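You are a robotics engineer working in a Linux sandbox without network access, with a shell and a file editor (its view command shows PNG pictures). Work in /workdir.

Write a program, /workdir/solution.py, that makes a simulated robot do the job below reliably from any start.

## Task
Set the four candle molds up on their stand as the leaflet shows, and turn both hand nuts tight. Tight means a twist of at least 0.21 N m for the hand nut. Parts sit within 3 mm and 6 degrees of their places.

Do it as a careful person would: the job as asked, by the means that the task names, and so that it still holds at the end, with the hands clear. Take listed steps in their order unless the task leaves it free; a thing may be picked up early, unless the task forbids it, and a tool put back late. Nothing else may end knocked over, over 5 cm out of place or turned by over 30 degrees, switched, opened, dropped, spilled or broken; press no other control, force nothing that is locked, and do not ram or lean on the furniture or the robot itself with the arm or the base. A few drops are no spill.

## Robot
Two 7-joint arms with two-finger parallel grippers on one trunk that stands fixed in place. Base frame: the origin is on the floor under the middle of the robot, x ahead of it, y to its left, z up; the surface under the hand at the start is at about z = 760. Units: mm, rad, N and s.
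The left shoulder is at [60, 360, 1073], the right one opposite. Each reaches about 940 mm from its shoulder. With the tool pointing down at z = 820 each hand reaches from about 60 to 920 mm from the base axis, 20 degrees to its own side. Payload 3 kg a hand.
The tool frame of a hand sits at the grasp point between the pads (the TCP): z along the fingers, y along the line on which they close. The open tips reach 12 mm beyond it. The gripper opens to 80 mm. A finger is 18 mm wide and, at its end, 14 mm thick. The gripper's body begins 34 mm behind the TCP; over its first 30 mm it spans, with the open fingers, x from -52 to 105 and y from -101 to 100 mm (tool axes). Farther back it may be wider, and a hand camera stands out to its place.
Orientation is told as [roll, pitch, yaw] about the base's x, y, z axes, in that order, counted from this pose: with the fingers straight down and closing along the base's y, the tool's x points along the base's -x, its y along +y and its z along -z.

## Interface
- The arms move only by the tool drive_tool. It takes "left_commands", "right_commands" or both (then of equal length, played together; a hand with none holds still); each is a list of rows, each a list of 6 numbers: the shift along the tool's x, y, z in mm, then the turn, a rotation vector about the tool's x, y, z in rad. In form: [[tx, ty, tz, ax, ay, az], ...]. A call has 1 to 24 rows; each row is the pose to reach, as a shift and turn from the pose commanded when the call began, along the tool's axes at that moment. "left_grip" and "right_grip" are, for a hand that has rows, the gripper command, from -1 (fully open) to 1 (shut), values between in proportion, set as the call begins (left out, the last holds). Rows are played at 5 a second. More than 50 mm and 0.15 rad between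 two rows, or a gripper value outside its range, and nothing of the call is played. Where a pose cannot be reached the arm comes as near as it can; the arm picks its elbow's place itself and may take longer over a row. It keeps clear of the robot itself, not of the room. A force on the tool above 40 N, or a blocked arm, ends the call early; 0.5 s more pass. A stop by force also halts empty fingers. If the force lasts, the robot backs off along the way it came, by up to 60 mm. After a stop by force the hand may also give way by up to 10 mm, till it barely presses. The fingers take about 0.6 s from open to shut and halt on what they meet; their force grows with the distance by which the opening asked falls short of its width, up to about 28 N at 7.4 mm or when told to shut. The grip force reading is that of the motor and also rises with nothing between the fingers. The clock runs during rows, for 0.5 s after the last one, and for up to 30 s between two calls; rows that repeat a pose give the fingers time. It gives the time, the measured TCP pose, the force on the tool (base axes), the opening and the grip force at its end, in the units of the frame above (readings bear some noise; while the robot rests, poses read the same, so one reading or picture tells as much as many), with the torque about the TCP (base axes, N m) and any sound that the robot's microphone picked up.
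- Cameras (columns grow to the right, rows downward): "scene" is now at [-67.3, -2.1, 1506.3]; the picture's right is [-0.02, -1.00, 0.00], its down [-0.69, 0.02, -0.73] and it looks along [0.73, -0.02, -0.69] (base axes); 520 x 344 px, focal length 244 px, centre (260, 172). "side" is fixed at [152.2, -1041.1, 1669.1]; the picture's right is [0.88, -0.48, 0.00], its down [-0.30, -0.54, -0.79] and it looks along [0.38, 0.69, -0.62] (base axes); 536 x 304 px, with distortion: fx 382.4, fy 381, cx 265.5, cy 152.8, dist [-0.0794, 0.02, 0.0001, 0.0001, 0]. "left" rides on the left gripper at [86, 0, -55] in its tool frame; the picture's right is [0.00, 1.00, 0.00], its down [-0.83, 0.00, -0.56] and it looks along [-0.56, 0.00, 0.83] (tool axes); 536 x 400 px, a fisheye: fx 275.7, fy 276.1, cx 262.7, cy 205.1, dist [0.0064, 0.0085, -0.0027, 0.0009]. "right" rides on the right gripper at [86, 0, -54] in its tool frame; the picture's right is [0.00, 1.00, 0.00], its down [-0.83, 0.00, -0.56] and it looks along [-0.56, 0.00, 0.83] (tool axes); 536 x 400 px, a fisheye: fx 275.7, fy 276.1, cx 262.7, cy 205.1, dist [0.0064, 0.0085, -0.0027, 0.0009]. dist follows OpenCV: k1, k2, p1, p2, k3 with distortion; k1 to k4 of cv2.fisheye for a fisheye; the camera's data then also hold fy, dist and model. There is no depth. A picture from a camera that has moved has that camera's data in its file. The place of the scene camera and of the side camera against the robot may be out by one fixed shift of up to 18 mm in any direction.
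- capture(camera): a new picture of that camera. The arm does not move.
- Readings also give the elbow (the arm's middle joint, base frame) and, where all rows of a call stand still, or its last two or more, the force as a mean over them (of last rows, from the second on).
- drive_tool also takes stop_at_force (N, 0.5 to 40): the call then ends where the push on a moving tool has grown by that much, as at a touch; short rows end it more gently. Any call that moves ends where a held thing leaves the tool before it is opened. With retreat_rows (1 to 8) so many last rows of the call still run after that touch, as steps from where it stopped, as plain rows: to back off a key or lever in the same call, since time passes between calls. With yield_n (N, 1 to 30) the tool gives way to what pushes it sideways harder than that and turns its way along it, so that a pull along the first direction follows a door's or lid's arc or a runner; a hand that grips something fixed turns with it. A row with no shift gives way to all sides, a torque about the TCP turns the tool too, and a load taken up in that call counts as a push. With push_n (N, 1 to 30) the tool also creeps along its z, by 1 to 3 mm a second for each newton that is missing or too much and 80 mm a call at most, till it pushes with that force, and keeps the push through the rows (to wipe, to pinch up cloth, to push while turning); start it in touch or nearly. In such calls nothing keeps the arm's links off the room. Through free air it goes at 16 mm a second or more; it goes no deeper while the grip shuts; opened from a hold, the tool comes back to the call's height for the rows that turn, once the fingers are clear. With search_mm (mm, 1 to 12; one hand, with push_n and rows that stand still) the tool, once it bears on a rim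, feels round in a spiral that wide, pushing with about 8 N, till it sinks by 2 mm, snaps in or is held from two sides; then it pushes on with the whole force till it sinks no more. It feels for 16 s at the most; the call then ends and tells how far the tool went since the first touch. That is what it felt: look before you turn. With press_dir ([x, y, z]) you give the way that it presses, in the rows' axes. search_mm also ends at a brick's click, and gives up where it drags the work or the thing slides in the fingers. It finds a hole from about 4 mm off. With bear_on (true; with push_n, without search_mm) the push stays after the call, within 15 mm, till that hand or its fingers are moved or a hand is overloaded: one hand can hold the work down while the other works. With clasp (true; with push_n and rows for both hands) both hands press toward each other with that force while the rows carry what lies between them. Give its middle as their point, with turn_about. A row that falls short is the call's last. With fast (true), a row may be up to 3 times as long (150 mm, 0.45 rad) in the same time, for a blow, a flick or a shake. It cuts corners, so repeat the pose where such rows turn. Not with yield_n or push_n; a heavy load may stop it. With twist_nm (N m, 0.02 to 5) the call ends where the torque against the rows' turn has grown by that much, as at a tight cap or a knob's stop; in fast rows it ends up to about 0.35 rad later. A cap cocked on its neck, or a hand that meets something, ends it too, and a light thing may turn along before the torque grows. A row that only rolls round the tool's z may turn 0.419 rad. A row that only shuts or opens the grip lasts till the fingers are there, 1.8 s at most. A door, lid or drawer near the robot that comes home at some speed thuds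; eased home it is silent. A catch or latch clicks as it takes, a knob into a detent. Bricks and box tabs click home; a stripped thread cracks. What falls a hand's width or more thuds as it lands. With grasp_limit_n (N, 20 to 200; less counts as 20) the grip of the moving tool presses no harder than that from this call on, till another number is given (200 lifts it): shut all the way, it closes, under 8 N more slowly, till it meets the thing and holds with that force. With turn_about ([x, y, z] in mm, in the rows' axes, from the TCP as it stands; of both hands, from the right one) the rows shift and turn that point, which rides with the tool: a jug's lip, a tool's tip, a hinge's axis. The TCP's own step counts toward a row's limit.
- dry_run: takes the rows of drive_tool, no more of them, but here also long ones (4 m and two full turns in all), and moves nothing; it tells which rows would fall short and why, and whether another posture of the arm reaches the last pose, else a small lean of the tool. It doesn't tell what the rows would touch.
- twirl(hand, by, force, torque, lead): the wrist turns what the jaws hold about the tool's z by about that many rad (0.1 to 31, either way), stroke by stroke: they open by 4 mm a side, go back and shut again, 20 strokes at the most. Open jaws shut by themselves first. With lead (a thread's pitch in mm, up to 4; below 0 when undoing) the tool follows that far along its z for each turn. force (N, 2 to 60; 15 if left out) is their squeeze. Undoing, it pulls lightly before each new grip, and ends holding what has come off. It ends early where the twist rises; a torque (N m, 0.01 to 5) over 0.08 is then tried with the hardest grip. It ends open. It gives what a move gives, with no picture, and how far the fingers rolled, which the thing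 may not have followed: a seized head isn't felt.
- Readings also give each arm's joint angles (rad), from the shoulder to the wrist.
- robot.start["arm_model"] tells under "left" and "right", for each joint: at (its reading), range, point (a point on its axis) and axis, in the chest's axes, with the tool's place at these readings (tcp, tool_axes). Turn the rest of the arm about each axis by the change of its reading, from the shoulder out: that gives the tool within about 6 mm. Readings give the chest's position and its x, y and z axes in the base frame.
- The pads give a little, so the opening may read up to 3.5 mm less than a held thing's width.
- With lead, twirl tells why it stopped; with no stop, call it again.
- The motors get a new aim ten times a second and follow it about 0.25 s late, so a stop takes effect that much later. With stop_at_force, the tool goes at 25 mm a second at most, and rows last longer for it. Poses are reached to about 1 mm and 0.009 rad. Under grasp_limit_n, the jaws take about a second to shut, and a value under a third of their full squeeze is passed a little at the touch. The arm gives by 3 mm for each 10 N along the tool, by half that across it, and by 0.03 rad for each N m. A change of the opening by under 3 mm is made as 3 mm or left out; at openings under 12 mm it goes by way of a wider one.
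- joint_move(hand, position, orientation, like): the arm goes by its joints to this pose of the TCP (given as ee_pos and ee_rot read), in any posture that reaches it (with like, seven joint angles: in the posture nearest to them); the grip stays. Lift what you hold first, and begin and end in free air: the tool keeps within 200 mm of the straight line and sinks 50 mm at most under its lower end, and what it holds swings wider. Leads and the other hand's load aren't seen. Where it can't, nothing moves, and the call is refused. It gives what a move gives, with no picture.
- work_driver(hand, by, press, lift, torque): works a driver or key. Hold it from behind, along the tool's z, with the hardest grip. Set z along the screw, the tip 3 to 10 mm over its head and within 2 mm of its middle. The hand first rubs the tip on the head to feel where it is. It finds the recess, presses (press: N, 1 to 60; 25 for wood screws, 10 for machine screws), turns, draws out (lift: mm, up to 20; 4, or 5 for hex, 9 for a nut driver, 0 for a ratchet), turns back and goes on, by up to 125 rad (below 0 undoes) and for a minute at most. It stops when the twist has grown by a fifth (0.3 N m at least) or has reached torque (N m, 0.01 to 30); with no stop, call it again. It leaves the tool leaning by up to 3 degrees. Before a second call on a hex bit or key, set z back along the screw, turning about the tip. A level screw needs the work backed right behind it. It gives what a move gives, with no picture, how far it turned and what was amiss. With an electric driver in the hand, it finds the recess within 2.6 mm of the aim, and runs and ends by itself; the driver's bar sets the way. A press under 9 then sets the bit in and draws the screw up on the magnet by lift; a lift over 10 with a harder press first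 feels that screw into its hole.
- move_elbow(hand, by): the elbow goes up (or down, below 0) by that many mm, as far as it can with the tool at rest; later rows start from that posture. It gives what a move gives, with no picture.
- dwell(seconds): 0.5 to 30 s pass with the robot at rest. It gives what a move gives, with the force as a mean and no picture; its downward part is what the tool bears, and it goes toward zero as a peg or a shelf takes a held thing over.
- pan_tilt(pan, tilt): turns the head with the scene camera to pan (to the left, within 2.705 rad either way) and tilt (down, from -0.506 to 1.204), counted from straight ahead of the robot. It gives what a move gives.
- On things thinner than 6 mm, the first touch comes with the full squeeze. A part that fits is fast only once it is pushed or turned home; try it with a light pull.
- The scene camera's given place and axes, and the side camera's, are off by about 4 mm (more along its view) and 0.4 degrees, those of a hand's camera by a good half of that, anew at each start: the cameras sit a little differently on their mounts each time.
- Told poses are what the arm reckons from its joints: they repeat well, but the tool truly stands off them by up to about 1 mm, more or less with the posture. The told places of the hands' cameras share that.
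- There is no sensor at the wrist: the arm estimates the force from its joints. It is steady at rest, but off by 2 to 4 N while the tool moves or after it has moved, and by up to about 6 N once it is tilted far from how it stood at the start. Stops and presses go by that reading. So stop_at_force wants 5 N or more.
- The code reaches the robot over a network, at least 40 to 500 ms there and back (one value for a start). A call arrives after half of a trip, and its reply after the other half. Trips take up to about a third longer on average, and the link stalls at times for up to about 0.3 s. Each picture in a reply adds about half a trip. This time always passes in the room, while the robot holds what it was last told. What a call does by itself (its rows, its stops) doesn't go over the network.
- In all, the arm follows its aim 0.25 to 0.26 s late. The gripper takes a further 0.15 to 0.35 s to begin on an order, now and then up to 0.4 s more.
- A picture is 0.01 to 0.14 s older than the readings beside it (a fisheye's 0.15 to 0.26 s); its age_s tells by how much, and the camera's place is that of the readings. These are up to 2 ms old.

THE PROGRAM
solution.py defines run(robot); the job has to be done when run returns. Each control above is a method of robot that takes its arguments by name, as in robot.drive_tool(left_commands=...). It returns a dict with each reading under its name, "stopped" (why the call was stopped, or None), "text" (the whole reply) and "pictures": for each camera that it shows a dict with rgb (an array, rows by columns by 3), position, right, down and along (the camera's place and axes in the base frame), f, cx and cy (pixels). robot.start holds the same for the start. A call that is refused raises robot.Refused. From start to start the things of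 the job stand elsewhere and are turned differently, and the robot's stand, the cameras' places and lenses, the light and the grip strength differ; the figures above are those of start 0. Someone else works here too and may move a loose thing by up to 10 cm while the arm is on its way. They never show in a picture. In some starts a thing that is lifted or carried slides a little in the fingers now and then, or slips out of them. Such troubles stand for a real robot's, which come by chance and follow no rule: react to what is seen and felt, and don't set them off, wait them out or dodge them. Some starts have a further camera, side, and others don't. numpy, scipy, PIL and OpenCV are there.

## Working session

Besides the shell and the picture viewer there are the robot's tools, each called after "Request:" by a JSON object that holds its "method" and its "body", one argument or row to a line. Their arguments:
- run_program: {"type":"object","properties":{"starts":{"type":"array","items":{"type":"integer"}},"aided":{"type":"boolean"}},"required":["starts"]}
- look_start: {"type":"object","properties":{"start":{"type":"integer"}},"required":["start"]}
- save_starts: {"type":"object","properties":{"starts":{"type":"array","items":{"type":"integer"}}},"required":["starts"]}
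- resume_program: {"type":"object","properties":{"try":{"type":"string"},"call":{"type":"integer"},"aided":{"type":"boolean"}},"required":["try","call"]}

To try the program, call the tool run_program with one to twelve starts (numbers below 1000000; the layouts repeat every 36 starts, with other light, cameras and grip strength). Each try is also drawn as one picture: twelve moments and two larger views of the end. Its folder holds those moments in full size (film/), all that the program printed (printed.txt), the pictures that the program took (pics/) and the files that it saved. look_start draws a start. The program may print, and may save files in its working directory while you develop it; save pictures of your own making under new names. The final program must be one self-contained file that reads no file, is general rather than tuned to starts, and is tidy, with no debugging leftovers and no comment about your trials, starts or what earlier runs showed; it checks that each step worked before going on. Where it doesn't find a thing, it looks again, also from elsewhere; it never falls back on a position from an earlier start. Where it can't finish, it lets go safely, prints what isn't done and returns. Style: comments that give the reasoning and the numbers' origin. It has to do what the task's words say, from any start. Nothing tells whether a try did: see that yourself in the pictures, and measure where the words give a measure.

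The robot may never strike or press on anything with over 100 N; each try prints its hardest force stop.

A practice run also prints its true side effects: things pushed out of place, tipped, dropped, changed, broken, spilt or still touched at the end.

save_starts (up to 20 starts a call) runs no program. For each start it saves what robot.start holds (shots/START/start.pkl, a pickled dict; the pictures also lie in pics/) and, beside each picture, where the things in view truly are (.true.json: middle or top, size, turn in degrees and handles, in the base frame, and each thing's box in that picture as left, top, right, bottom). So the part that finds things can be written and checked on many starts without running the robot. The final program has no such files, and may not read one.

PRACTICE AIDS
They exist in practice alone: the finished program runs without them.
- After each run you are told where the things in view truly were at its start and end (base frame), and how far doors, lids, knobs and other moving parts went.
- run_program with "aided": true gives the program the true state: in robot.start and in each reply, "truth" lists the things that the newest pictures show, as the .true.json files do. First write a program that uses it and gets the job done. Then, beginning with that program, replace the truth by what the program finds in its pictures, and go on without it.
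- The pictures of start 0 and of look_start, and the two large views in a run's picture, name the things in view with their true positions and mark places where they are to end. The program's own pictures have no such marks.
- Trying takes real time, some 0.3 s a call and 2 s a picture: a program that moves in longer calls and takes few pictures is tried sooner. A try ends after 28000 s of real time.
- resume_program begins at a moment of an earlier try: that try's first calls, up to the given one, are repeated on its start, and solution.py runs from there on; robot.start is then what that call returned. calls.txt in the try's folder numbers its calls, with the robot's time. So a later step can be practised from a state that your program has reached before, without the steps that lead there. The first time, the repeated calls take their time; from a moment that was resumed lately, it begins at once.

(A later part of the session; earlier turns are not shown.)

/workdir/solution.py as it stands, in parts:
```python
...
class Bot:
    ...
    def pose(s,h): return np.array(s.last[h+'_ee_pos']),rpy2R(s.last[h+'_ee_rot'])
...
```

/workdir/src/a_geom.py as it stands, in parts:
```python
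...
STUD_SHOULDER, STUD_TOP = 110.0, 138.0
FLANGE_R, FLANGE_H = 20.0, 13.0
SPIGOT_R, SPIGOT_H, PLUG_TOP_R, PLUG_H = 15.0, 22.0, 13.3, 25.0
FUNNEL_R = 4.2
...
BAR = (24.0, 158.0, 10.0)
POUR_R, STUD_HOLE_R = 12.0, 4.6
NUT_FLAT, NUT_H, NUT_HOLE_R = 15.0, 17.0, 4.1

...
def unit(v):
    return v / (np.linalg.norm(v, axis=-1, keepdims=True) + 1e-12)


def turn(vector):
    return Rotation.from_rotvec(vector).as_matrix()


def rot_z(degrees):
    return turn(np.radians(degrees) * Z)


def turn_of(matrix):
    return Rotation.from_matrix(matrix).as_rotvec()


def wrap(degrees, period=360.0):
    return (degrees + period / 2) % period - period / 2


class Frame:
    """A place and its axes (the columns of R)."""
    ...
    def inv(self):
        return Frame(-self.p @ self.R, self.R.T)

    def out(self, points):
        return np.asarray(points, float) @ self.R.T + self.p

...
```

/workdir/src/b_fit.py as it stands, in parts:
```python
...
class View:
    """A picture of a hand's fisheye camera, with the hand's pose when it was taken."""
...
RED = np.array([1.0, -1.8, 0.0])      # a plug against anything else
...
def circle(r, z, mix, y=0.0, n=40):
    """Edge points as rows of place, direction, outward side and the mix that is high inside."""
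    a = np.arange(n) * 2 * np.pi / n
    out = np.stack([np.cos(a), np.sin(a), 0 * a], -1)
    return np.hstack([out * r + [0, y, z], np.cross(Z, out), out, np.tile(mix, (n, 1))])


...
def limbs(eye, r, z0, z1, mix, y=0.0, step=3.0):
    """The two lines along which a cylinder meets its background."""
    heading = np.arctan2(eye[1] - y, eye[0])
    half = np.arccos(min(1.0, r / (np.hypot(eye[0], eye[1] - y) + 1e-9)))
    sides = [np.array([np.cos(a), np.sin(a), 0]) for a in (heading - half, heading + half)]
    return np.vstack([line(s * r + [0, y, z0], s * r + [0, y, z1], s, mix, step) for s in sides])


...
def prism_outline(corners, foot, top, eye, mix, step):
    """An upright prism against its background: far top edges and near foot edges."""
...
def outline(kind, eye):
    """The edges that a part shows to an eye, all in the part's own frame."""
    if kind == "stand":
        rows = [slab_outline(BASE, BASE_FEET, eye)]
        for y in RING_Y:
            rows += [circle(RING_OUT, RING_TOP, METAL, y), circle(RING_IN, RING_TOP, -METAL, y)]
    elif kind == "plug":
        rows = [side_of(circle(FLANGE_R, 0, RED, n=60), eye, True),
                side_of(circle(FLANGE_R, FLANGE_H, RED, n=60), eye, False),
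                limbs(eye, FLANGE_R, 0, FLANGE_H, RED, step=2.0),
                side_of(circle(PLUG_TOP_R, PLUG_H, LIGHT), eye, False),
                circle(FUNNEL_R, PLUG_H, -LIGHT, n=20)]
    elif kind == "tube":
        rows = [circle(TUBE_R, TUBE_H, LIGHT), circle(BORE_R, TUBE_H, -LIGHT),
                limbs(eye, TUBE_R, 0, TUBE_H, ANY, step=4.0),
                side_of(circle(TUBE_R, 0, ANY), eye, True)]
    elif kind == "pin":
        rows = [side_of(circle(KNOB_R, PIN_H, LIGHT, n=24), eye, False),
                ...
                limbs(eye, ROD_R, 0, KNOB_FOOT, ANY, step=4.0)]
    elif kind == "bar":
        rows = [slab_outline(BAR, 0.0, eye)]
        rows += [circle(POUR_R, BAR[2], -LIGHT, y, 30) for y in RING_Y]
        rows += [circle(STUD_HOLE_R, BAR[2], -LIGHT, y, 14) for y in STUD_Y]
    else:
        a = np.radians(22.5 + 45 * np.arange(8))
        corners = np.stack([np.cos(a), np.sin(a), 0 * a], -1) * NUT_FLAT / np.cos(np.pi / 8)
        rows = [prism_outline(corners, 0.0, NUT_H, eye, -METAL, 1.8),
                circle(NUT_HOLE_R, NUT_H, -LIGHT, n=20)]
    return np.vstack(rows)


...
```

```bash
cd /workdir && python3 - <<'E'
import re
a=open('src/a_geom.py').read()
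a=a.replace("FLANGE_R, FLANGE_H = 20.0, 13.0","FLANGE_R, FLANGE_H = 20.0, 13.5").replace("15.0, 22.0, 13.3, 25.0","15.0, 22.0, 13.7, 24.5").replace("12.0, 4.6","12.0, 4.3")
a=a.replace("NUT_FLAT, NUT_H, NUT_HOLE_R = 15.0, 17.0, 4.1","NUT_FLAT, NUT_BOSS, NUT_H, NUT_HOLE_R = 15.0, 4.5, 17.0, 4.1")
open('src/a_geom.py','w').write(a)
b=open('src/b_fit.py').read()
b=b.replace("prism_outline(corners, 0.0, NUT_H","prism_outline(corners, NUT_BOSS, NUT_H")
open('src/b_fit.py','w').write(b)
E
python3 t3.py
```

```text
007_start0 [ 800.02 -159.88  772.08] -0.0517983587853584 0.9981968444778362 [0.18 1.59 0.73] [-0.03 -0.32  0.14]
bar [ 670.22 -159.77  784.54] -0.0881906379406242 0.9645993413830956
      [10.0, 0] [ 1.  0. -1.] (np.True_, 0) 192 found 1.00 out,up [ 0.33 -0.56] rms 0.27
      [10.0, 0] [ 1.  0. -1.] (np.True_, 1) 197 found 1.00 out,up [ 0.2  -0.26] rms 0.23
      [10.0, 0] [ 1.  0. -1.] (np.False_, 1) 656 found 0.98 out,up [ 0.21 -0.14] rms 0.28
      [10.0, 0] [-0.4 -0.4 -0.2] (np.False_, 0) 1719 found 1.00 out,up [0.03 0.  ] rms 0.25
      [10.0, 0] [-0.4 -0.4 -0.2] (np.True_, 0) 350 found 1.00 out,up [-0.14 -0.24] rms 0.28
      [0.0, 0] [ 1.  0. -1.] (np.True_, 1) 105 found 0.79 out,up [-0.54 -0.46] rms 0.62
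      [0.0, 0] [ 1.  0. -1.] (np.False_, 1) 425 found 0.87 out,up [-0.27 -0.42] rms 0.54
nut [ 614.74 -368.26  772.44] 32.366483812731865 0.8639705882352942
      [17.0, 0] [-0. -0. -1.] () 102 found 0.98 out,up [-0.16 -0.04] rms 0.49
      [4.5, 0] [-0. -0. -1.] () 90 found 0.89 out,up [-0.39  0.24] rms 0.35
      [17.0, 0] [-0.4 -0.4 -0.2] () 80 found 1.00 out,up [-0.02  0.11] rms 0.34
pin [ 809.69 -374.77  774.55] [ 812.96 -370.96  896.45] 2.3573376455358726 0.7227272727272728
      [122.0, 6.5] [0.4 0.4 0.2] () 63 found 0.70 out,up [-0.21 -0.05] rms 0.41
      [106.0, 6.5] [0.4 0.4 0.2] () 53 found 0.53 out,up [0.09 1.1 ] rms 0.60
      ['limb', 6.5] [0.4 0.4 0.2] () 80 found 0.79 out,up [0.06 0.  ] rms 0.60
      ['limb', 1.8] [0. 0. 0.] () 244 found 0.83 out,up [-0. -0.] rms 0.63
pin [ 860.53 -429.82  775.82] [ 855.63 -425.86  897.65] 2.959273670071085 0.7078384798099763
      [122.0, 6.5] [0.4 0.4 0.2] () 62 found 0.79 out,up [-0.2   0.13] rms 0.57
      [106.0, 6.5] [0.4 0.4 0.2] () 51 found 0.54 out,up [0.31 0.85] rms 0.66
      ['limb', 6.5] [0.4 0.4 0.2] () 80 found 0.65 out,up [0.01 0.  ] rms 0.54
      ['limb', 1.8] [0. 0. 0.] () 228 found 0.85 out,up [ 0.12 -0.  ] rms 0.72
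tube [737.73 135.17 772.07] 0.83779399837794 [-0.84  0.94 -2.53] [-0.04  0.01  0.08]
      [80.0, 18.0] [0.4 0.4 0.2] () 342 found 0.94 out,up [0.   0.03] rms 0.36
      [80.0, 15.5] [-0.4 -0.4 -0.2] () 336 found 0.99 out,up [ 0.21 -0.  ] rms 0.32
      ['limb', 18.0] [0. 0. 0.] () 388 found 0.62 out,up [-0.19  0.  ] rms 0.50
      [0.0, 18.0] [0. 0. 0.] () 165 found 0.45 out,up [-0.15 -0.24] rms 0.41
plug [632.1  195.04 772.74] 0.876604146100691
      [0.0, 20.0] [ 1.  -1.8  0. ] () 225 found 0.90 out,up [0.09 0.77] rms 0.77
      [13.5, 20.0] [ 1.  -1.8  0. ] () 269 found 1.00 out,up [-0.2   0.27] rms 0.39
      ['limb', 20.0] [ 1.  -1.8  0. ] () 120 found 0.99 out,up [-0.17  0.  ] rms 0.34
      [24.5, 13.7] [0.4 0.4 0.2] () 216 found 0.67 out,up [-0.12  0.31] rms 0.68
      [24.5, 4.2] [-0.4 -0.4 -0.2] () 183 found 0.98 out,up [0.02 0.04] rms 0.33
plug [682.83  43.06 772.61] 0.9468546637744034
      [0.0, 20.0] [ 1.  -1.8  0. ] () 269 found 1.00 out,up [-0.41  0.15] rms 0.38
      [13.5, 20.0] [ 1.  -1.8  0. ] () 188 found 0.96 out,up [-0.22  0.25] rms 0.49
      ['limb', 20.0] [ 1.  -1.8  0. ] () 126 found 0.99 out,up [-0.06  0.  ] rms 0.46
      [24.5, 13.7] [0.4 0.4 0.2] () 175 found 0.98 out,up [ 0.37 -0.63] rms 0.44
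      [24.5, 4.2] [-0.4 -0.4 -0.2] () 164 found 0.99 out,up [-0.12 -0.19] rms 0.38
007_start72 [ 799.33 -159.12  772.17] -0.09239397119148919 1.0 [ 0.09 -0.4  -1.46] [0.03 0.01 0.11]
bar [ 669.54 -158.89  784.55] -0.03202697582787492 0.9747668678003292
      [10.0, 0] [ 1.  0. -1.] (np.True_, 0) 192 found 1.00 out,up [-0.08 -0.09] rms 0.36
      [10.0, 0] [ 1.  0. -1.] (np.True_, 1) 196 found 1.00 out,up [ 0.16 -0.2 ] rms 0.28
      [10.0, 0] [ 1.  0. -1.] (np.False_, 1) 675 found 0.99 out,up [ 0.15 -0.11] rms 0.34
      [10.0, 0] [-0.4 -0.4 -0.2] (np.False_, 0) 1710 found 1.00 out,up [ 0.07 -0.03] rms 0.33
      [10.0, 0] [-0.4 -0.4 -0.2] (np.True_, 0) 342 found 1.00 out,up [-0.07 -0.3 ] rms 0.33
      [0.0, 0] [ 1.  0. -1.] (np.True_, 1) 105 found 0.94 out,up [-0.51 -0.76] rms 0.60
      [0.0, 0] [ 1.  0. -1.] (np.False_, 1) 426 found 0.90 out,up [-0.22 -0.31] rms 0.54
nut [ 614.2  -367.65  772.61] 31.72635421534193 0.9191176470588235
      [17.0, 0] [-0. -0. -1.] () 102 found 0.99 out,up [-0.14 -0.06] rms 0.43
      [4.5, 0] [-0. -0. -1.] () 90 found 0.97 out,up [-0.34  0.26] rms 0.41
      [17.0, 0] [-0.4 -0.4 -0.2] () 80 found 1.00 out,up [0.05 0.08] rms 0.32
pin [ 808.53 -374.35  776.43] [ 812.96 -371.02  898.3 ] 2.603257598590587 0.7090909090909091
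      [122.0, 6.5] [0.4 0.4 0.2] () 63 found 0.62 out,up [-0.41 -0.11] rms 0.83
      [106.0, 6.5] [0.4 0.4 0.2] () 54 found 0.82 out,up [-0.05  0.16] rms 0.67
      ['limb', 6.5] [0.4 0.4 0.2] () 80 found 0.87 out,up [ 0.07 -0.  ] rms 0.71
      ['limb', 1.8] [0. 0. 0.] () 244 found 0.84 out,up [ 0.06 -0.  ] rms 0.69
pin [ 860.27 -429.6   776.01] [ 854.89 -425.39  897.82] 3.2139685533126694 0.6556603773584906
      [122.0, 6.5] [0.4 0.4 0.2] () 62 found 0.80 out,up [ 0.23 -0.39] rms 0.74
      [106.0, 6.5] [0.4 0.4 0.2] () 51 found 0.51 out,up [-0.52  0.4 ] rms 0.63
      ['limb', 6.5] [0.4 0.4 0.2] () 80 found 0.61 out,up [-0.  0.] rms 0.57
      ['limb', 1.8] [0. 0. 0.] () 230 found 0.84 out,up [ 0.07 -0.  ] rms 0.74
tube [738.31 135.18 773.04] 0.8018318068276437 [-0.64  2.67  1.92] [ 0.09  0.   -0.06]
      [80.0, 18.0] [0.4 0.4 0.2] () 330 found 0.91 out,up [0.16 0.03] rms 0.77
      [80.0, 15.5] [-0.4 -0.4 -0.2] () 326 found 0.99 out,up [0.07 0.01] rms 0.76
      ['limb', 18.0] [0. 0. 0.] () 384 found 0.54 out,up [-0.07  0.  ] rms 0.83
      [0.0, 18.0] [0. 0. 0.] () 160 found 0.38 out,up [-0.11 -0.52] rms 0.66
plug [632.5  195.02 773.74] 0.8690944881889764
      [0.0, 20.0] [ 1.  -1.8  0. ] () 227 found 0.89 out,up [-0.15  0.26] rms 0.71
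      [13.5, 20.0] [ 1.  -1.8  0. ] () 261 found 1.00 out,up [-0.16  0.01] rms 0.55
      ['limb', 20.0] [ 1.  -1.8  0. ] () 120 found 1.00 out,up [-0.16  0.  ] rms 0.57
      [24.5, 13.7] [0.4 0.4 0.2] () 217 found 0.74 out,up [ 0.11 -0.09] rms 0.68
      [24.5, 4.2] [-0.4 -0.4 -0.2] () 191 found 0.96 out,up [-0.14 -0.13] rms 0.49
plug [683.6   42.64 773.37] 0.9023861171366594
      [0.0, 20.0] [ 1.  -1.8  0. ] () 271 found 0.99 out,up [-0.17  0.28] rms 0.57
      [13.5, 20.0] [ 1.  -1.8  0. ] () 185 found 0.96 out,up [-0.04 -0.22] rms 0.53
      ['limb', 20.0] [ 1.  -1.8  0. ] () 126 found 0.99 out,up [-0.04 -0.  ] rms 0.57
      [24.5, 13.7] [0.4 0.4 0.2] () 169 found 0.98 out,up [ 0.18 -0.29] rms 0.65
      [24.5, 4.2] [-0.4 -0.4 -0.2] () 171 found 0.95 out,up [-0.39 -0.32] rms 0.59
```

View /workdir/v/a.png

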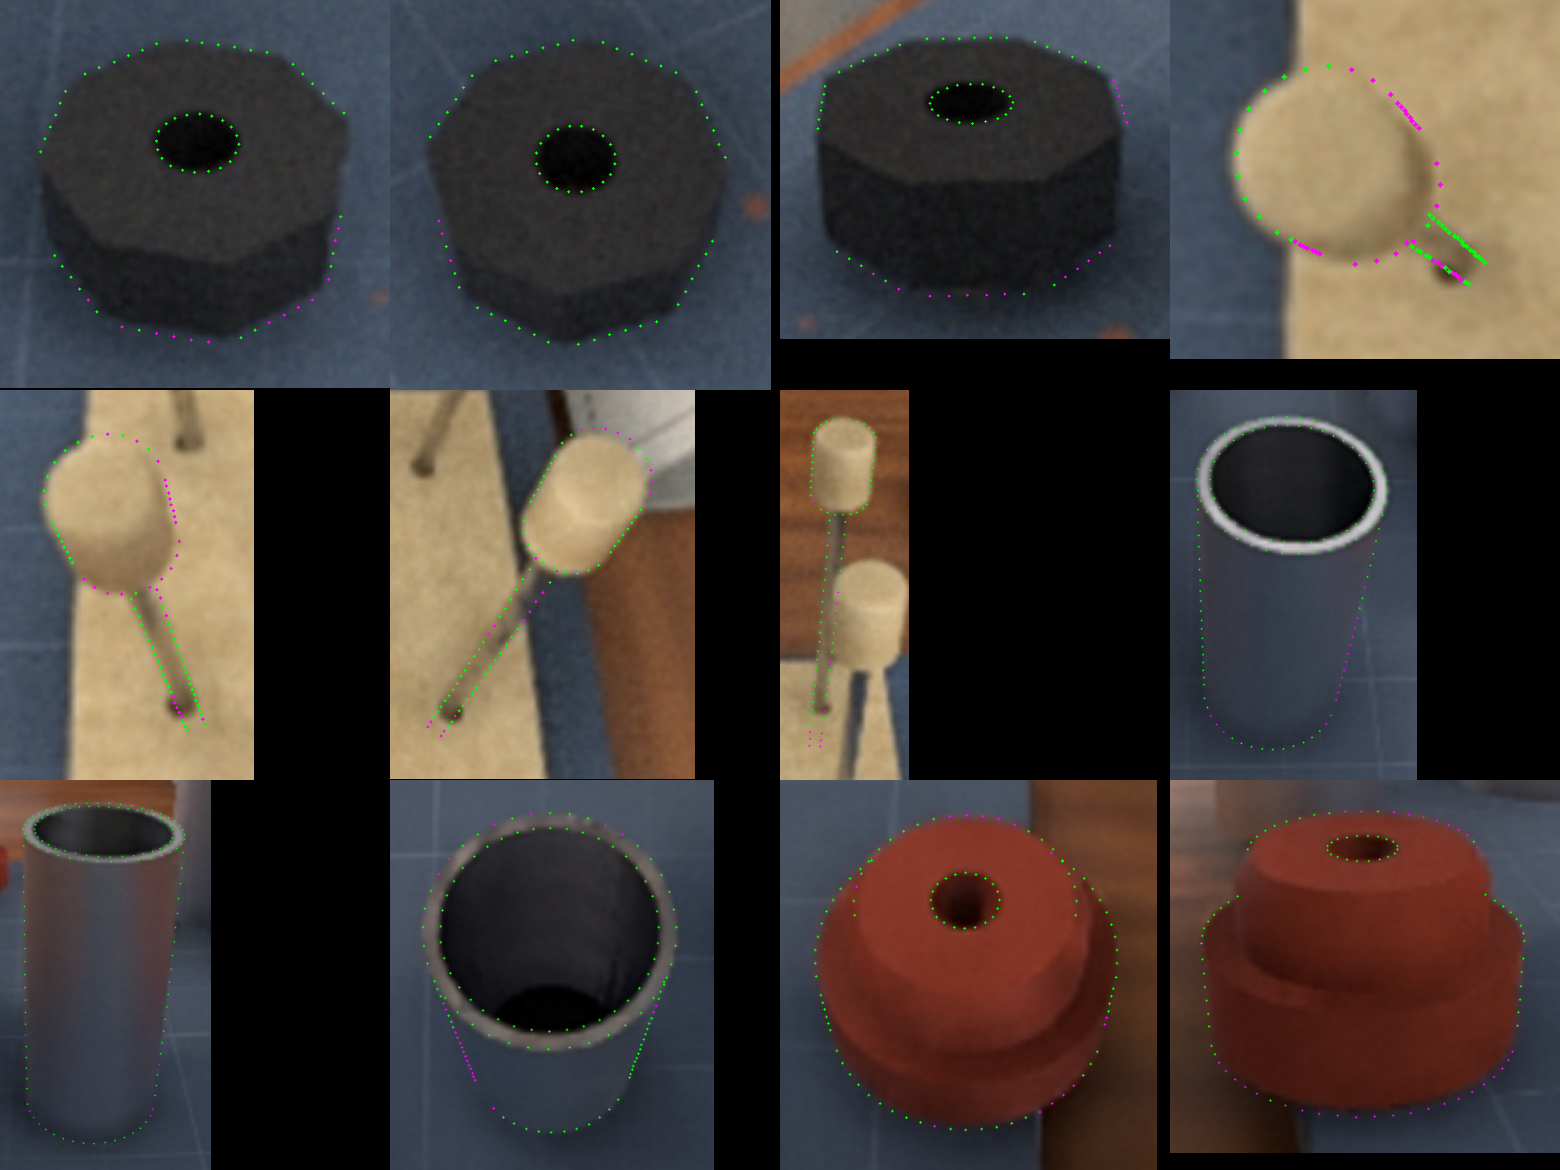

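```bash
cd /workdir && python3 - <<'E'
a=open('src/a_geom.py').read()
a=a.replace("FLANGE_R, FLANGE_H = 20.0, 13.5","FLANGE_R, FLANGE_FOOT, FLANGE_H = 20.0, 1.2, 14.0").replace("15.0, 22.0, 13.7, 24.5","15.0, 22.0, 13.7, 25.0")
a=a.replace("15.0, 4.5, 17.0, 4.1","15.0, 5.2, 17.0, 4.1")
open('src/a_geom.py','w').write(a)
b=open('src/b_fit.py').read()
b=b.replace("circle(FLANGE_R, 0, RED, n=60)","circle(FLANGE_R, FLANGE_FOOT, RED, n=60)").replace("limbs(eye, FLANGE_R, 0, FLANGE_H","limbs(eye, FLANGE_R, FLANGE_FOOT, FLANGE_H")
open('src/b_fit.py','w').write(b)
E
cat > src/c_hand.py <<'E'


# ---------------------------------------------------------------------------
# The arms
# ---------------------------------------------------------------------------
DOWN = np.diag([-1.0, 1.0, -1.0])   # the tool's axes with the fingers straight down
STRETCH = 712.0                     # shoulder to wrist; the arm is straight at about 720
ROW_MM, ROW_RAD = 40.0, 0.13        # a little under what a row may take


class Trouble(Exception):
    """A step did not work; the text says what was seen or felt."""


def tool_axes(yaw, lean=0.0):
    """A lean below 0 tips the hand about its closing line so that the camera rides high."""
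    return rot_z(yaw) @ turn(-np.radians(lean) * Y) @ DOWN


def swing_to(a, b):
    """The shortest turn that takes direction a to direction b."""
    axis = np.cross(a, b)
    return unit(axis) * np.arctan2(np.linalg.norm(axis), a @ b)


class Hand:
    """One arm. Rows count from the commanded pose, which no reading gives: aim tracks it."""

    def __init__(self, robot, side):
        self.robot, self.side = robot, side
        self.sign = 1 if side == "left" else -1
        self.shoulder = np.array(robot.start["chest position"]) + [60, 360 * self.sign, 0]
        self.mount, self.sightings = Frame(), []
        self.read(robot.start)
        self.aim = self.pose

    def read(self, reply):
        angles = Rotation.from_euler("xyz", reply[self.side + "_ee_rot"])
        self.pose = Frame(reply[self.side + "_ee_pos"], angles.as_matrix() @ DOWN)
        self.gap = reply[self.side + "_finger_gap"]
        self.stopped, self.said = reply["stopped"], reply["text"]

    def wrist(self, p, z):
        """The wrist's middle: 207 mm behind the TCP and 88 mm across, toward the shoulder."""
        back = p - 207 * z
        to_shoulder = self.shoulder - back
        return back + 88 * unit(to_shoulder - z * (to_shoulder * z).sum(-1, keepdims=True))

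    def slack(self, p, z):
        """How many mm of reach are left at this TCP with the fingers along z."""
        return STRETCH - np.linalg.norm(self.wrist(p, z) - self.shoulder, axis=-1)

    def roll(self, p, yaw):
        """Degrees from the middle of the last joint's range, which is 170 either way."""
        d = p - self.shoulder
        return wrap(yaw - np.degrees(np.arctan2(d[..., 1], d[..., 0])) + 44 * self.sign)

    def split(self, frame):
        """A pose's yaw, counted so that the last joint stays in range, and its lean."""
        lean = swing_to(-Z, frame.R[:, 2])
        yaw = Frame(R=turn(-lean) @ frame.R @ DOWN).yaw
        middle = wrap(yaw - self.roll(frame.p, yaw))
        return middle + wrap(yaw - middle), lean @ rot_z(yaw)

    def route(self, start, goal, step):
        """Poses from start to goal. Yaw and lean change apart, so a held part stays upright."""
        (yaw0, lean0), (yaw1, lean1) = self.split(start), self.split(goal)
        spare = min(0.0, *(self.slack(f.p, f.R[:, 2]) for f in (start, goal)))
        count = max(1, int(np.ceil(np.linalg.norm(goal.p - start.p) / step)))
        while True:
            poses = []
            for t in np.arange(count + 1) / count:
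                R = rot_z(yaw0 + t * (yaw1 - yaw0)) @ turn(lean0 + t * (lean1 - lean0)) @ DOWN
                p = start.p + t * (goal.p - start.p)
                short = spare - self.slack(p, R[:, 2])
                if short > 3:    # the lean points the wrong way for a while: draw the hand in
                    p = p - short * unit((p - self.shoulder) * [1, 1, 0])
                poses.append(Frame(p, R))
            if all(np.linalg.norm(b.p - a.p) < step + 5
                   and np.linalg.norm(turn_of(a.R.T @ b.R)) < ROW_RAD
                   for a, b in zip(poses, poses[1:])):
                return poses[1:]
            count += 1

    def play(self, poses, **options):
        for i in range(0, len(poses), 24):
            steps = [self.aim.inv() @ pose for pose in poses[i:i + 24]]
            rows = [np.r_[s.p, turn_of(s.R)].tolist() for s in steps]
            self.read(self.robot.drive_tool(**{self.side + "_commands": rows}, **options))
            if self.stopped:
                self.aim = self.pose
                return
            self.aim = self.aim @ steps[-1]

    def move(self, *goals, step=ROW_MM):
        """Goes through free air. The arm lags 0.25 s, so it rests two rows at each corner."""
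        poses, start = [], self.aim
        for goal in goals:
            poses += self.route(start, goal, step) + [goal] * 2
            start = goal
        self.play(poses)
        if self.stopped:
            raise Trouble(f"the {self.side} arm was stopped: {self.stopped}")
        if np.linalg.norm(self.pose.p - start.p) > 12:
            self.aim = self.pose
            raise Trouble(f"the {self.side} arm fell short of its goal")

    def feel(self, goal, force):
        """Goes slowly toward the goal; tells whether a touch of that force ended it."""
        self.play(self.route(self.aim, goal, 4.0), stop_at_force=force)
        return bool(self.stopped)

    def grip(self, gap):
        self.play([self.aim] * 3, **{self.side + "_grip": float(np.clip(1 - gap / 40, -1, 1))})

    def look(self):
        """A picture; the camera's told place is steadier than the TCP's, so aim is set by it."""
        picture = self.robot.capture(camera=self.side)["pictures"][self.side]
        view = View(picture, self.pose, self.gap, self.mount)
        self.sightings.append(self.pose.inv() @ view.told)
        camera = Frame(np.mean([s.p for s in self.sightings], 0),
                       Rotation.from_matrix([s.R for s in self.sightings]).mean().as_matrix())
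        self.aim = view.tool = view.told @ camera.inv()
        return view
E
cat > dev_survey.py <<'E'

import pickle
def run(robot):
    L,R=Hand(robot,'left'),Hand(robot,'right'); out=[]
    def v(h,p,yaw,lean,tag):
        g=Frame(p,tool_axes(yaw,lean)); h.move(g); w=h.look(); w.rgb=w.rgb.astype(np.uint8)
        print(tag,h.side,np.round(w.tool.p-g.p,2),np.round(turn_of(w.tool.R@g.R.T),4),np.round(h.pose.p-w.tool.p,2),round(h.slack(g.p,g.R[:,2])),h.said.split('\n')[0])
        d=dict(w.__dict__); d={k:((x.p,x.R) if isinstance(x,Frame) else x) for k,x in d.items()}; d['tag']=tag; d['side']=h.side; out.append(d)
    L.move(Frame([430,480,1060],tool_axes(-90)))
    v(R,[680,-170,1040],0,-10,'first')
    o=np.array([800,-160,772.])
    for d,yaw,lean in(((-40,0,200),0,0),((-30,-30,190),90,-10),((-10,60,190),180,-25),((-20,-200,200),180,-20),((-110,-330,200),180,-10),((0,-250,200),60,0)):
        v(R,o+d,yaw,lean,'r')
    R.move(Frame([430,-480,1060],tool_axes(90)))
    for d,yaw,lean in(((-30,300,200),-180,-25),((-120,220,200),-180,-15),((-40,160,200),-110,0),((-70,180,200),-20,0)):
        v(L,o+d,yaw,lean,'l')
    pickle.dump(out,open('views.pkl','wb'))
E
cat src/a_geom.py src/b_fit.py src/c_hand.py dev_survey.py > solution.py
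```

```text
(no output)
```

Request:
{"method": "run_program", "body": {
  "starts": [9,12,17,35,30]
}}

```text
start 9: the program ran to its end; ended at 45 s after 24 calls; force stops 0; side effects: none; picture: runs/008_start9/film.png
truly, at the start (base frame, mm): mold plug middle [720.0, 105.0, 784.0], turned -90.0 degrees; wick pin middle [860.0, -323.0, 837.0], turned -90.0 degrees; mold tube middle [865.0, 105.0, 812.0], turned -90.0 degrees; mold plug middle [720.0, 180.0, 784.0], turned -90.0 degrees; wick pin middle [858.0, -378.0, 837.0], turned -90.0 degrees; mold tube middle [863.0, 223.0, 812.0], turned -143.0 degrees; mold plug middle [665.0, 151.0, 784.0], turned 93.0 degrees; wick pin middle [812.0, -323.0, 837.0], turned -90.0 degrees; mold tube middle [795.0, 105.0, 812.0], turned -90.0 degrees; mold plug middle [597.0, 201.0, 784.0], turned 28.0 degrees; wick pin middle [811.0, -378.0, 837.0], turned -90.0 degrees; mold tube middle [780.0, 168.0, 812.0], turned 57.0 degrees; clamp bar middle [670.0, -110.0, 789.0], turned -90.0 degrees; hand nut middle [581.0, -150.0, 780.0], turned 11.0 degrees; hand nut middle [700.0, -395.0, 780.0], turned -90.0 degrees; teal t-shirt middle [691.0, 539.0, 791.0], its own corners (two of the hem, then the upper outer ends) [[659.0, 528.0, 769.0], [685.0, 521.0, 761.0], [749.0, 453.0, 761.0], [664.0, 639.0, 762.0]], the middle of its top edge [735.0, 556.0, 762.0], 21% lying open
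truly, at the end (base frame, mm): mold plug middle [720.0, 105.0, 784.0], turned -90.0 degrees; wick pin middle [860.0, -323.0, 837.0], turned -90.0 degrees; mold tube middle [865.0, 105.0, 812.0], turned -90.0 degrees; mold plug middle [720.0, 180.0, 784.0], turned -90.0 degrees; wick pin middle [858.0, -378.0, 837.0], turned -90.0 degrees; mold tube middle [863.0, 223.0, 812.0], turned -143.0 degrees; mold plug middle [665.0, 151.0, 784.0], turned 93.0 degrees; wick pin middle [812.0, -323.0, 837.0], turned -90.0 degrees; mold tube middle [795.0, 105.0, 812.0], turned -90.0 degrees; mold plug middle [597.0, 201.0, 784.0], turned 28.0 degrees; wick pin middle [811.0, -378.0, 837.0], turned -90.0 degrees; mold tube middle [780.0, 168.0, 812.0], turned 57.0 degrees; clamp bar middle [670.0, -110.0, 789.0], turned -90.0 degrees; hand nut middle [581.0, -150.0, 780.0], turned 11.0 degrees; hand nut middle [700.0, -395.0, 780.0], turned -90.0 degrees; mold stand middle [800.0, -110.0, 841.0], turned -90.0 degrees
first right [ 0.4  0.3 -0.5] [0.003  0.0005 0.0005] [-0.  0.  0.] 88 time: 5.5
r right [-0.16  0.14  0.51] [-0.0055  0.0025  0.0003] [ 0.06 -0.14 -0.11] 63 time: 7.8
r right [-0.13  0.4  -0.36] [ 0.0037 -0.0017 -0.0015] [-0.67 -1.   -0.04] 54 time: 11.9
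r right [-0.78  0.66  0.4 ] [ 0.0006 -0.0001  0.0041] [ 0.08 -1.26 -0.  ] 98 time: 16.1
r right [-0.7  -0.45  0.41] [ 0.001  -0.0017 -0.0011] [ 0.2  -0.95  0.09] 142 time: 19.2
r right [0.03 0.03 0.44] [-0.0015 -0.0014 -0.0044] [-0.03 -0.93 -0.14] 183 time: 21.6
r right [0.06 0.79 0.01] [-0.0027  0.002   0.0037] [ 0.34 -0.99 -0.01] 50 time: 26.7
l left [0.3 0.  0.7] [ 0.0036 -0.0017 -0.0019] [ 0. -0.  0.] 130 time: 34.2
l left [-0.6  -0.03  0.49] [-0.0014 -0.      0.0029] [-0.1  -0.37 -0.19] 151 time: 36.6
l left [-0.18 -0.24 -0.62] [-0.0004  0.0009 -0.0038] [-0.12 -0.16 -0.28] 5 time: 40.3
l left [0.7  0.   0.46] [ 0.0021 -0.0035 -0.0001] [-0.3  -0.2   0.14] 40 time: 44.5

start 12: the program ran to its end; ended at 44 s after 24 calls; force stops 0; side effects: none; picture: runs/008_start12/film.png
truly, at the start (base frame, mm): mold plug middle [720.0, 55.0, 784.0], turned -90.0 degrees; wick pin middle [860.0, -373.0, 837.0], turned -90.0 degrees; mold tube middle [861.0, 71.0, 812.0], turned -55.0 degrees; mold plug middle [795.0, 117.0, 784.0], turned 117.0 degrees; wick pin middle [858.0, -428.0, 837.0], turned -90.0 degrees; mold tube middle [824.0, 200.0, 812.0], turned -105.0 degrees; mold plug middle [597.0, -36.0, 784.0], turned 96.0 degrees; wick pin middle [812.0, -373.0, 837.0], turned -90.0 degrees; mold tube middle [860.0, 135.0, 812.0], turned -108.0 degrees; mold plug middle [628.0, 186.0, 784.0], turned -144.0 degrees; wick pin middle [811.0, -428.0, 837.0], turned -90.0 degrees; mold tube middle [760.0, 193.0, 812.0], turned -88.0 degrees; clamp bar middle [670.0, -160.0, 789.0], turned -90.0 degrees; hand nut middle [604.0, -246.0, 780.0], turned -81.0 degrees; hand nut middle [556.0, -146.0, 775.0], turned -86.0 degrees; teal t-shirt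 middle [691.0, 489.0, 791.0], its own corners (two of the hem, then the upper outer ends) [[659.0, 478.0, 769.0], [685.0, 472.0, 761.0], [749.0, 403.0, 761.0], [664.0, 589.0, 762.0]], the middle of its top edge [734.0, 506.0, 762.0], 21% lying open
truly, at the end (base frame, mm): mold plug middle [720.0, 55.0, 784.0], turned -90.0 degrees; wick pin middle [860.0, -373.0, 837.0], turned -90.0 degrees; mold tube middle [861.0, 71.0, 812.0], turned -55.0 degrees; mold plug middle [795.0, 117.0, 784.0], turned 117.0 degrees; wick pin middle [858.0, -428.0, 837.0], turned -90.0 degrees; mold tube middle [824.0, 200.0, 812.0], turned -105.0 degrees; mold plug middle [597.0, -36.0, 784.0], turned 96.0 degrees; wick pin middle [812.0, -373.0, 837.0], turned -90.0 degrees; mold tube middle [860.0, 135.0, 812.0], turned -108.0 degrees; mold plug middle [628.0, 186.0, 784.0], turned -144.0 degrees; wick pin middle [811.0, -428.0, 837.0], turned -90.0 degrees; mold tube middle [760.0, 193.0, 812.0], turned -88.0 degrees; clamp bar middle [670.0, -160.0, 789.0], turned -90.0 degrees; hand nut middle [604.0, -246.0, 780.0], turned -81.0 degrees; hand nut middle [556.0, -146.0, 775.0], turned -86.0 degrees; mold stand middle [800.0, -160.0, 841.0], turned -90.0 degrees
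truly, parts that move: breaker panel door turns from 0 (shut) to 110 (open) degrees: 0 at the start, 0 to 0 on the way, 0 at the end
first right [-0.1  0.1 -0.2] [0.003  0.0005 0.0015] [-0.  0.  0.] 88 time: 8.1
r right [-0.63 -0.01 -0.09] [-0.0052  0.0034  0.002 ] [-0.17  0.01 -0.21] 63 time: 9.9
r right [0.11 0.05 0.28] [ 0.0034 -0.0037 -0.0042] [ 0.19 -0.75  0.02] 53 time: 13.8
r right [-0.67  0.21 -0.27] [-0.0048  0.0005 -0.0006] [ 0.77 -0.71  0.27] 98 time: 17.7
r right [ 0.36 -0.17 -1.06] [0.0027 0.0002 0.0027] [ 0.44 -0.43  0.16] 142 time: 20.3
r right [-0.27 -0.23 -0.29] [-0.0019  0.0003  0.0041] [ 0.47 -0.27  0.09] 183 time: 22.4
r right [ 0.91 -0.25  0.12] [ 0.0036 -0.0008 -0.0037] [ 0.59 -0.15 -0.02] 50 time: 27.1
l left [-0.2 -0.2 -0.5] [-0.0018  0.0033  0.0008] [ 0.  0. -0.] 130 time: 34.1
l left [ 0.16  0.04 -0.4 ] [ 0.0035 -0.002  -0.003 ] [-0.16  0.16  0.1 ] 151 time: 36.1
l left [-0.03  1.05  0.07] [0.003  0.0031 0.0014] [-0.07  0.05  0.23] 5 time: 39.4
l left [-0.17 -0.26  0.09] [-0.0057 -0.0066  0.0024] [ 0.07 -0.34  0.01] 40 time: 43.3

start 17: the program ran to its end; ended at 39 s after 24 calls; force stops 0; side effects: none; picture: runs/008_start17/film.png
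truly, at the start (base frame, mm): mold plug middle [774.0, 164.0, 784.0], turned -64.0 degrees; wick pin middle [860.0, -273.0, 837.0], turned -90.0 degrees; mold tube middle [865.0, 155.0, 812.0], turned -90.0 degrees; mold plug middle [704.0, 223.0, 784.0], turned 98.0 degrees; wick pin middle [858.0, -328.0, 837.0], turned -90.0 degrees; mold tube middle [869.0, 217.0, 812.0], turned 48.0 degrees; mold plug middle [847.0, 316.0, 780.0], turned 137.0 degrees; wick pin middle [812.0, -273.0, 837.0], turned -90.0 degrees; mold tube middle [775.0, 297.0, 812.0], turned 54.0 degrees; mold plug middle [661.0, 160.0, 784.0], turned -61.0 degrees; wick pin middle [811.0, -328.0, 837.0], turned -90.0 degrees; mold tube middle [694.0, 290.0, 812.0], turned 66.0 degrees; clamp bar middle [670.0, -60.0, 789.0], turned -90.0 degrees; hand nut middle [610.0, -110.0, 780.0], turned -103.0 degrees; hand nut middle [685.0, -435.0, 774.0], turned 60.0 degrees; teal t-shirt middle [691.0, 589.0, 791.0], its own corners (two of the hem, then the upper outer ends) [[659.0, 578.0, 769.0], [685.0, 571.0, 761.0], [749.0, 503.0, 761.0], [664.0, 689.0, 762.0]], the middle of its top edge [735.0, 606.0, 762.0], 21% lying open
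truly, at the end (base frame, mm): mold plug middle [774.0, 164.0, 784.0], turned -64.0 degrees; wick pin middle [860.0, -273.0, 837.0], turned -90.0 degrees; mold tube middle [865.0, 155.0, 812.0], turned -90.0 degrees; mold plug middle [704.0, 223.0, 784.0], turned 98.0 degrees; wick pin middle [858.0, -328.0, 837.0], turned -90.0 degrees; mold tube middle [869.0, 217.0, 812.0], turned 48.0 degrees; mold plug middle [847.0, 316.0, 780.0], turned 137.0 degrees; wick pin middle [812.0, -273.0, 837.0], turned -90.0 degrees; mold tube middle [775.0, 297.0, 812.0], turned 54.0 degrees; mold plug middle [661.0, 160.0, 784.0], turned -61.0 degrees; wick pin middle [811.0, -328.0, 837.0], turned -90.0 degrees; mold tube middle [694.0, 290.0, 812.0], turned 66.0 degrees; clamp bar middle [670.0, -60.0, 789.0], turned -90.0 degrees; hand nut middle [610.0, -110.0, 780.0], turned -103.0 degrees; hand nut middle [685.0, -435.0, 774.0], turned 60.0 degrees; mold stand middle [800.0, -60.0, 841.0], turned -90.0 degrees
first right [ 0.4 -0.2 -0.1] [0.002  0.0035 0.0036] [ 0. -0.  0.] 88 time: 5.4
r right [-0.09  0.62  0.3 ] [-0.0035 -0.0018 -0.0017] [-0.11 -0.02 -0.1 ] 63 time: 7.1
r right [-0.9  -0.68  0.5 ] [ 0.0023 -0.0038 -0.0026] [ 0.8  -0.22 -0.  ] 53 time: 10.8
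r right [-0.06 -0.67 -0.19] [-0.0027 -0.004  -0.0018] [0.86 0.67 0.09] 98 time: 14.6
r right [ 0.65  0.2  -0.62] [-0.0007 -0.0001  0.0061] [0.45 0.3  0.32] 142 time: 17.1
r right [-0.42  0.8  -0.19] [ 0.0016  0.0039 -0.007 ] [0.52 0.1  0.39] 183 time: 19.0
r right [ 0.17 -0.05  0.18] [0.002  0.0028 0.0016] [ 0.33  0.35 -0.08] 50 time: 23.6
l left [0.  0.2 0. ] [0.0018 0.0033 0.0002] [-0.  0. -0.] 130 time: 30.3
l left [0.3  0.19 0.53] [-0.007  -0.0034  0.0029] [-0.1  -0.09 -0.13] 151 time: 32.2
l left [-1.03 -0.41 -1.17] [ 0.0045 -0.0015 -0.0046] [ 0.13  0.01 -0.03] 5 time: 35.3
l left [ 0.52 -0.4   0.88] [ 0.0017 -0.0002  0.0046] [ 0.18  0.   -0.18] 40 time: 39.1

start 35: the program crashed; ended at 3 s after 1 calls; force stops 0; side effects: none; picture: runs/008_start35/film.png
truly, at the start (base frame, mm): mold plug middle [738.0, 6.0, 784.0], turned -78.0 degrees; wick pin middle [860.0, -423.0, 837.0], turned -90.0 degrees; mold tube middle [745.0, 195.0, 778.0], turned 179.0 degrees; mold plug middle [780.0, 76.0, 784.0], turned -165.0 degrees; wick pin middle [858.0, -478.0, 837.0], turned -90.0 degrees; mold tube middle [874.0, 28.0, 812.0], turned 45.0 degrees; mold plug middle [578.0, -57.0, 784.0], turned -153.0 degrees; wick pin middle [812.0, -423.0, 837.0], turned -90.0 degrees; mold tube middle [869.0, 86.0, 812.0], turned -7.0 degrees; mold plug middle [567.0, 73.0, 781.0], turned -128.0 degrees; wick pin middle [811.0, -478.0, 837.0], turned -90.0 degrees; mold tube middle [811.0, 137.0, 812.0], turned 176.0 degrees; clamp bar middle [670.0, -210.0, 789.0], turned -90.0 degrees; hand nut middle [637.0, -449.0, 780.0], turned 39.0 degrees; hand nut middle [661.0, -552.0, 780.0], turned -151.0 degrees; teal t-shirt middle [691.0, 439.0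, 791.0], its own corners (two of the hem, then the upper outer ends) [[659.0, 428.0, 769.0], [685.0, 421.0, 761.0], [749.0, 353.0, 761.0], [664.0, 539.0, 762.0]], the middle of its top edge [735.0, 456.0, 762.0], 21% lying open
truly, at the end (base frame, mm): mold plug middle [738.0, 6.0, 784.0], turned -78.0 degrees; wick pin middle [860.0, -423.0, 837.0], turned -90.0 degrees; mold tube middle [745.0, 195.0, 778.0], turned 179.0 degrees; mold plug middle [780.0, 76.0, 784.0], turned -165.0 degrees; wick pin middle [858.0, -478.0, 837.0], turned -90.0 degrees; mold tube middle [874.0, 28.0, 812.0], turned 45.0 degrees; mold plug middle [578.0, -57.0, 784.0], turned -153.0 degrees; wick pin middle [812.0, -423.0, 837.0], turned -90.0 degrees; mold tube middle [869.0, 86.0, 812.0], turned -7.0 degrees; mold plug middle [567.0, 73.0, 781.0], turned -128.0 degrees; wick pin middle [811.0, -478.0, 837.0], turned -90.0 degrees; mold tube middle [811.0, 137.0, 812.0], turned 176.0 degrees; clamp bar middle [670.0, -210.0, 789.0], turned -90.0 degrees; hand nut middle [637.0, -449.0, 780.0], turned 39.0 degrees; hand nut middle [661.0, -552.0, 780.0], turned -151.0 degrees; breaker panel door middle [213.0, 528.0, 1300.0], turned to 0.0 degrees (shut 0.0, open 110.0)
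truly, parts that move: breaker panel door turns from 0 (shut) to 110 (open) degrees: 0 at the start, 0 to 0 on the way, 0 at the end
Traceback (most recent call last):
  File "solution.py", line 534, in run
    L.move(Frame([430,480,1060],tool_axes(-90)))
    ~~~~~~^^^^^^^^^^^^^^^^^^^^^^^^^^^^^^^^^^^^^^
  File "solution.py", line 504, in move
    raise Trouble(f"the {self.side} arm was stopped: {self.stopped}")
<run_path>.Trouble: the left arm was stopped: stopped in row 12 (left hand): the arm was blocked (forearm on something outside); the commanded pose is now the measured one

start 30: the program ran to its end; ended at 39 s after 24 calls; force stops 0; side effects: none; picture: runs/008_start30/film.png
truly, at the start (base frame, mm): mold plug middle [740.0, 91.0, 784.0], turned 101.0 degrees; wick pin middle [860.0, -373.0, 837.0], turned -90.0 degrees; mold tube middle [850.0, 72.0, 812.0], turned 123.0 degrees; mold plug middle [734.0, 156.0, 784.0], turned 97.0 degrees; wick pin middle [858.0, -428.0, 837.0], turned -90.0 degrees; mold tube middle [865.0, 130.0, 812.0], turned -90.0 degrees; mold plug middle [599.0, 203.0, 784.0], turned -43.0 degrees; wick pin middle [812.0, -373.0, 837.0], turned -90.0 degrees; mold tube middle [812.0, 130.0, 812.0], turned 177.0 degrees; mold plug middle [663.0, 165.0, 784.0], turned 173.0 degrees; wick pin middle [811.0, -428.0, 837.0], turned -90.0 degrees; mold tube middle [832.0, 182.0, 812.0], turned 11.0 degrees; clamp bar middle [670.0, -160.0, 789.0], turned -90.0 degrees; hand nut middle [667.0, -386.0, 780.0], turned -90.0 degrees; hand nut middle [706.0, -511.0, 780.0], turned 42.0 degrees; blue project board middle [740.0, -160.0, 780.0], turned -90.0 degrees
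truly, at the end (base frame, mm): mold plug middle [740.0, 91.0, 784.0], turned 101.0 degrees; wick pin middle [860.0, -373.0, 837.0], turned -90.0 degrees; mold tube middle [850.0, 72.0, 812.0], turned 123.0 degrees; mold plug middle [734.0, 156.0, 784.0], turned 97.0 degrees; wick pin middle [858.0, -428.0, 837.0], turned -90.0 degrees; mold tube middle [865.0, 130.0, 812.0], turned -90.0 degrees; mold plug middle [599.0, 203.0, 784.0], turned -43.0 degrees; wick pin middle [812.0, -373.0, 837.0], turned -90.0 degrees; mold tube middle [812.0, 130.0, 812.0], turned 177.0 degrees; mold plug middle [663.0, 165.0, 784.0], turned 173.0 degrees; wick pin middle [811.0, -428.0, 837.0], turned -90.0 degrees; mold tube middle [832.0, 182.0, 812.0], turned 11.0 degrees; clamp bar middle [670.0, -160.0, 789.0], turned -90.0 degrees; hand nut middle [667.0, -386.0, 780.0], turned -90.0 degrees; hand nut middle [706.0, -511.0, 780.0], turned 42.0 degrees; mold stand middle [800.0, -160.0, 841.0], turned -90.0 degrees
truly, parts that move: breaker panel door turns from 0 (shut) to 110 (open) degrees: 0 at the start, 0 to 0 on the way, 0 at the end
first right [-0.4  0.2 -0.4] [-0.003  -0.0015 -0.0015] [0. 0. 0.] 88 time: 5.3
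r right [ 0.66  0.11 -0.29] [ 0.0003  0.0029 -0.0018] [-0.06 -0.11 -0.01] 64 time: 7.0
r right [0.07 0.61 0.7 ] [0.0063 0.0008 0.0014] [-0.47 -0.71  0.1 ] 54 time: 10.7
r right [-0.48  0.55 -0.59] [-0.0074 -0.0005  0.0008] [-0.02 -1.35 -0.11] 99 time: 14.3
r right [ 0.78 -0.26 -0.89] [ 0.0004 -0.0046  0.0027] [-0.18 -0.94 -0.01] 142 time: 16.8
r right [-0.75 -0.42  0.14] [-0.0002  0.0032 -0.0024] [ 0.05 -0.68 -0.04] 183 time: 18.7
r right [-0.48  0.99 -0.27] [ 0.004   0.0015 -0.0012] [ 0.28 -0.79  0.07] 50 time: 23.1
l left [-0.1 -0.2  0.3] [-0.0018 -0.0017 -0.0024] [0. 0. 0.] 130 time: 29.9
l left [ 0.15 -0.02 -0.72] [ 0.0016 -0.0021  0.0006] [0.25 0.02 0.02] 151 time: 31.7
l left [-0.11  0.41 -0.06] [0.0009 0.0051 0.0015] [-0.19  0.09 -0.24] 5 time: 34.8
l left [ 0.68 -0.26  0.53] [-0.0006 -0.0002 -0.0022] [-0.18 -0.24  0.07] 40 time: 38.5
```

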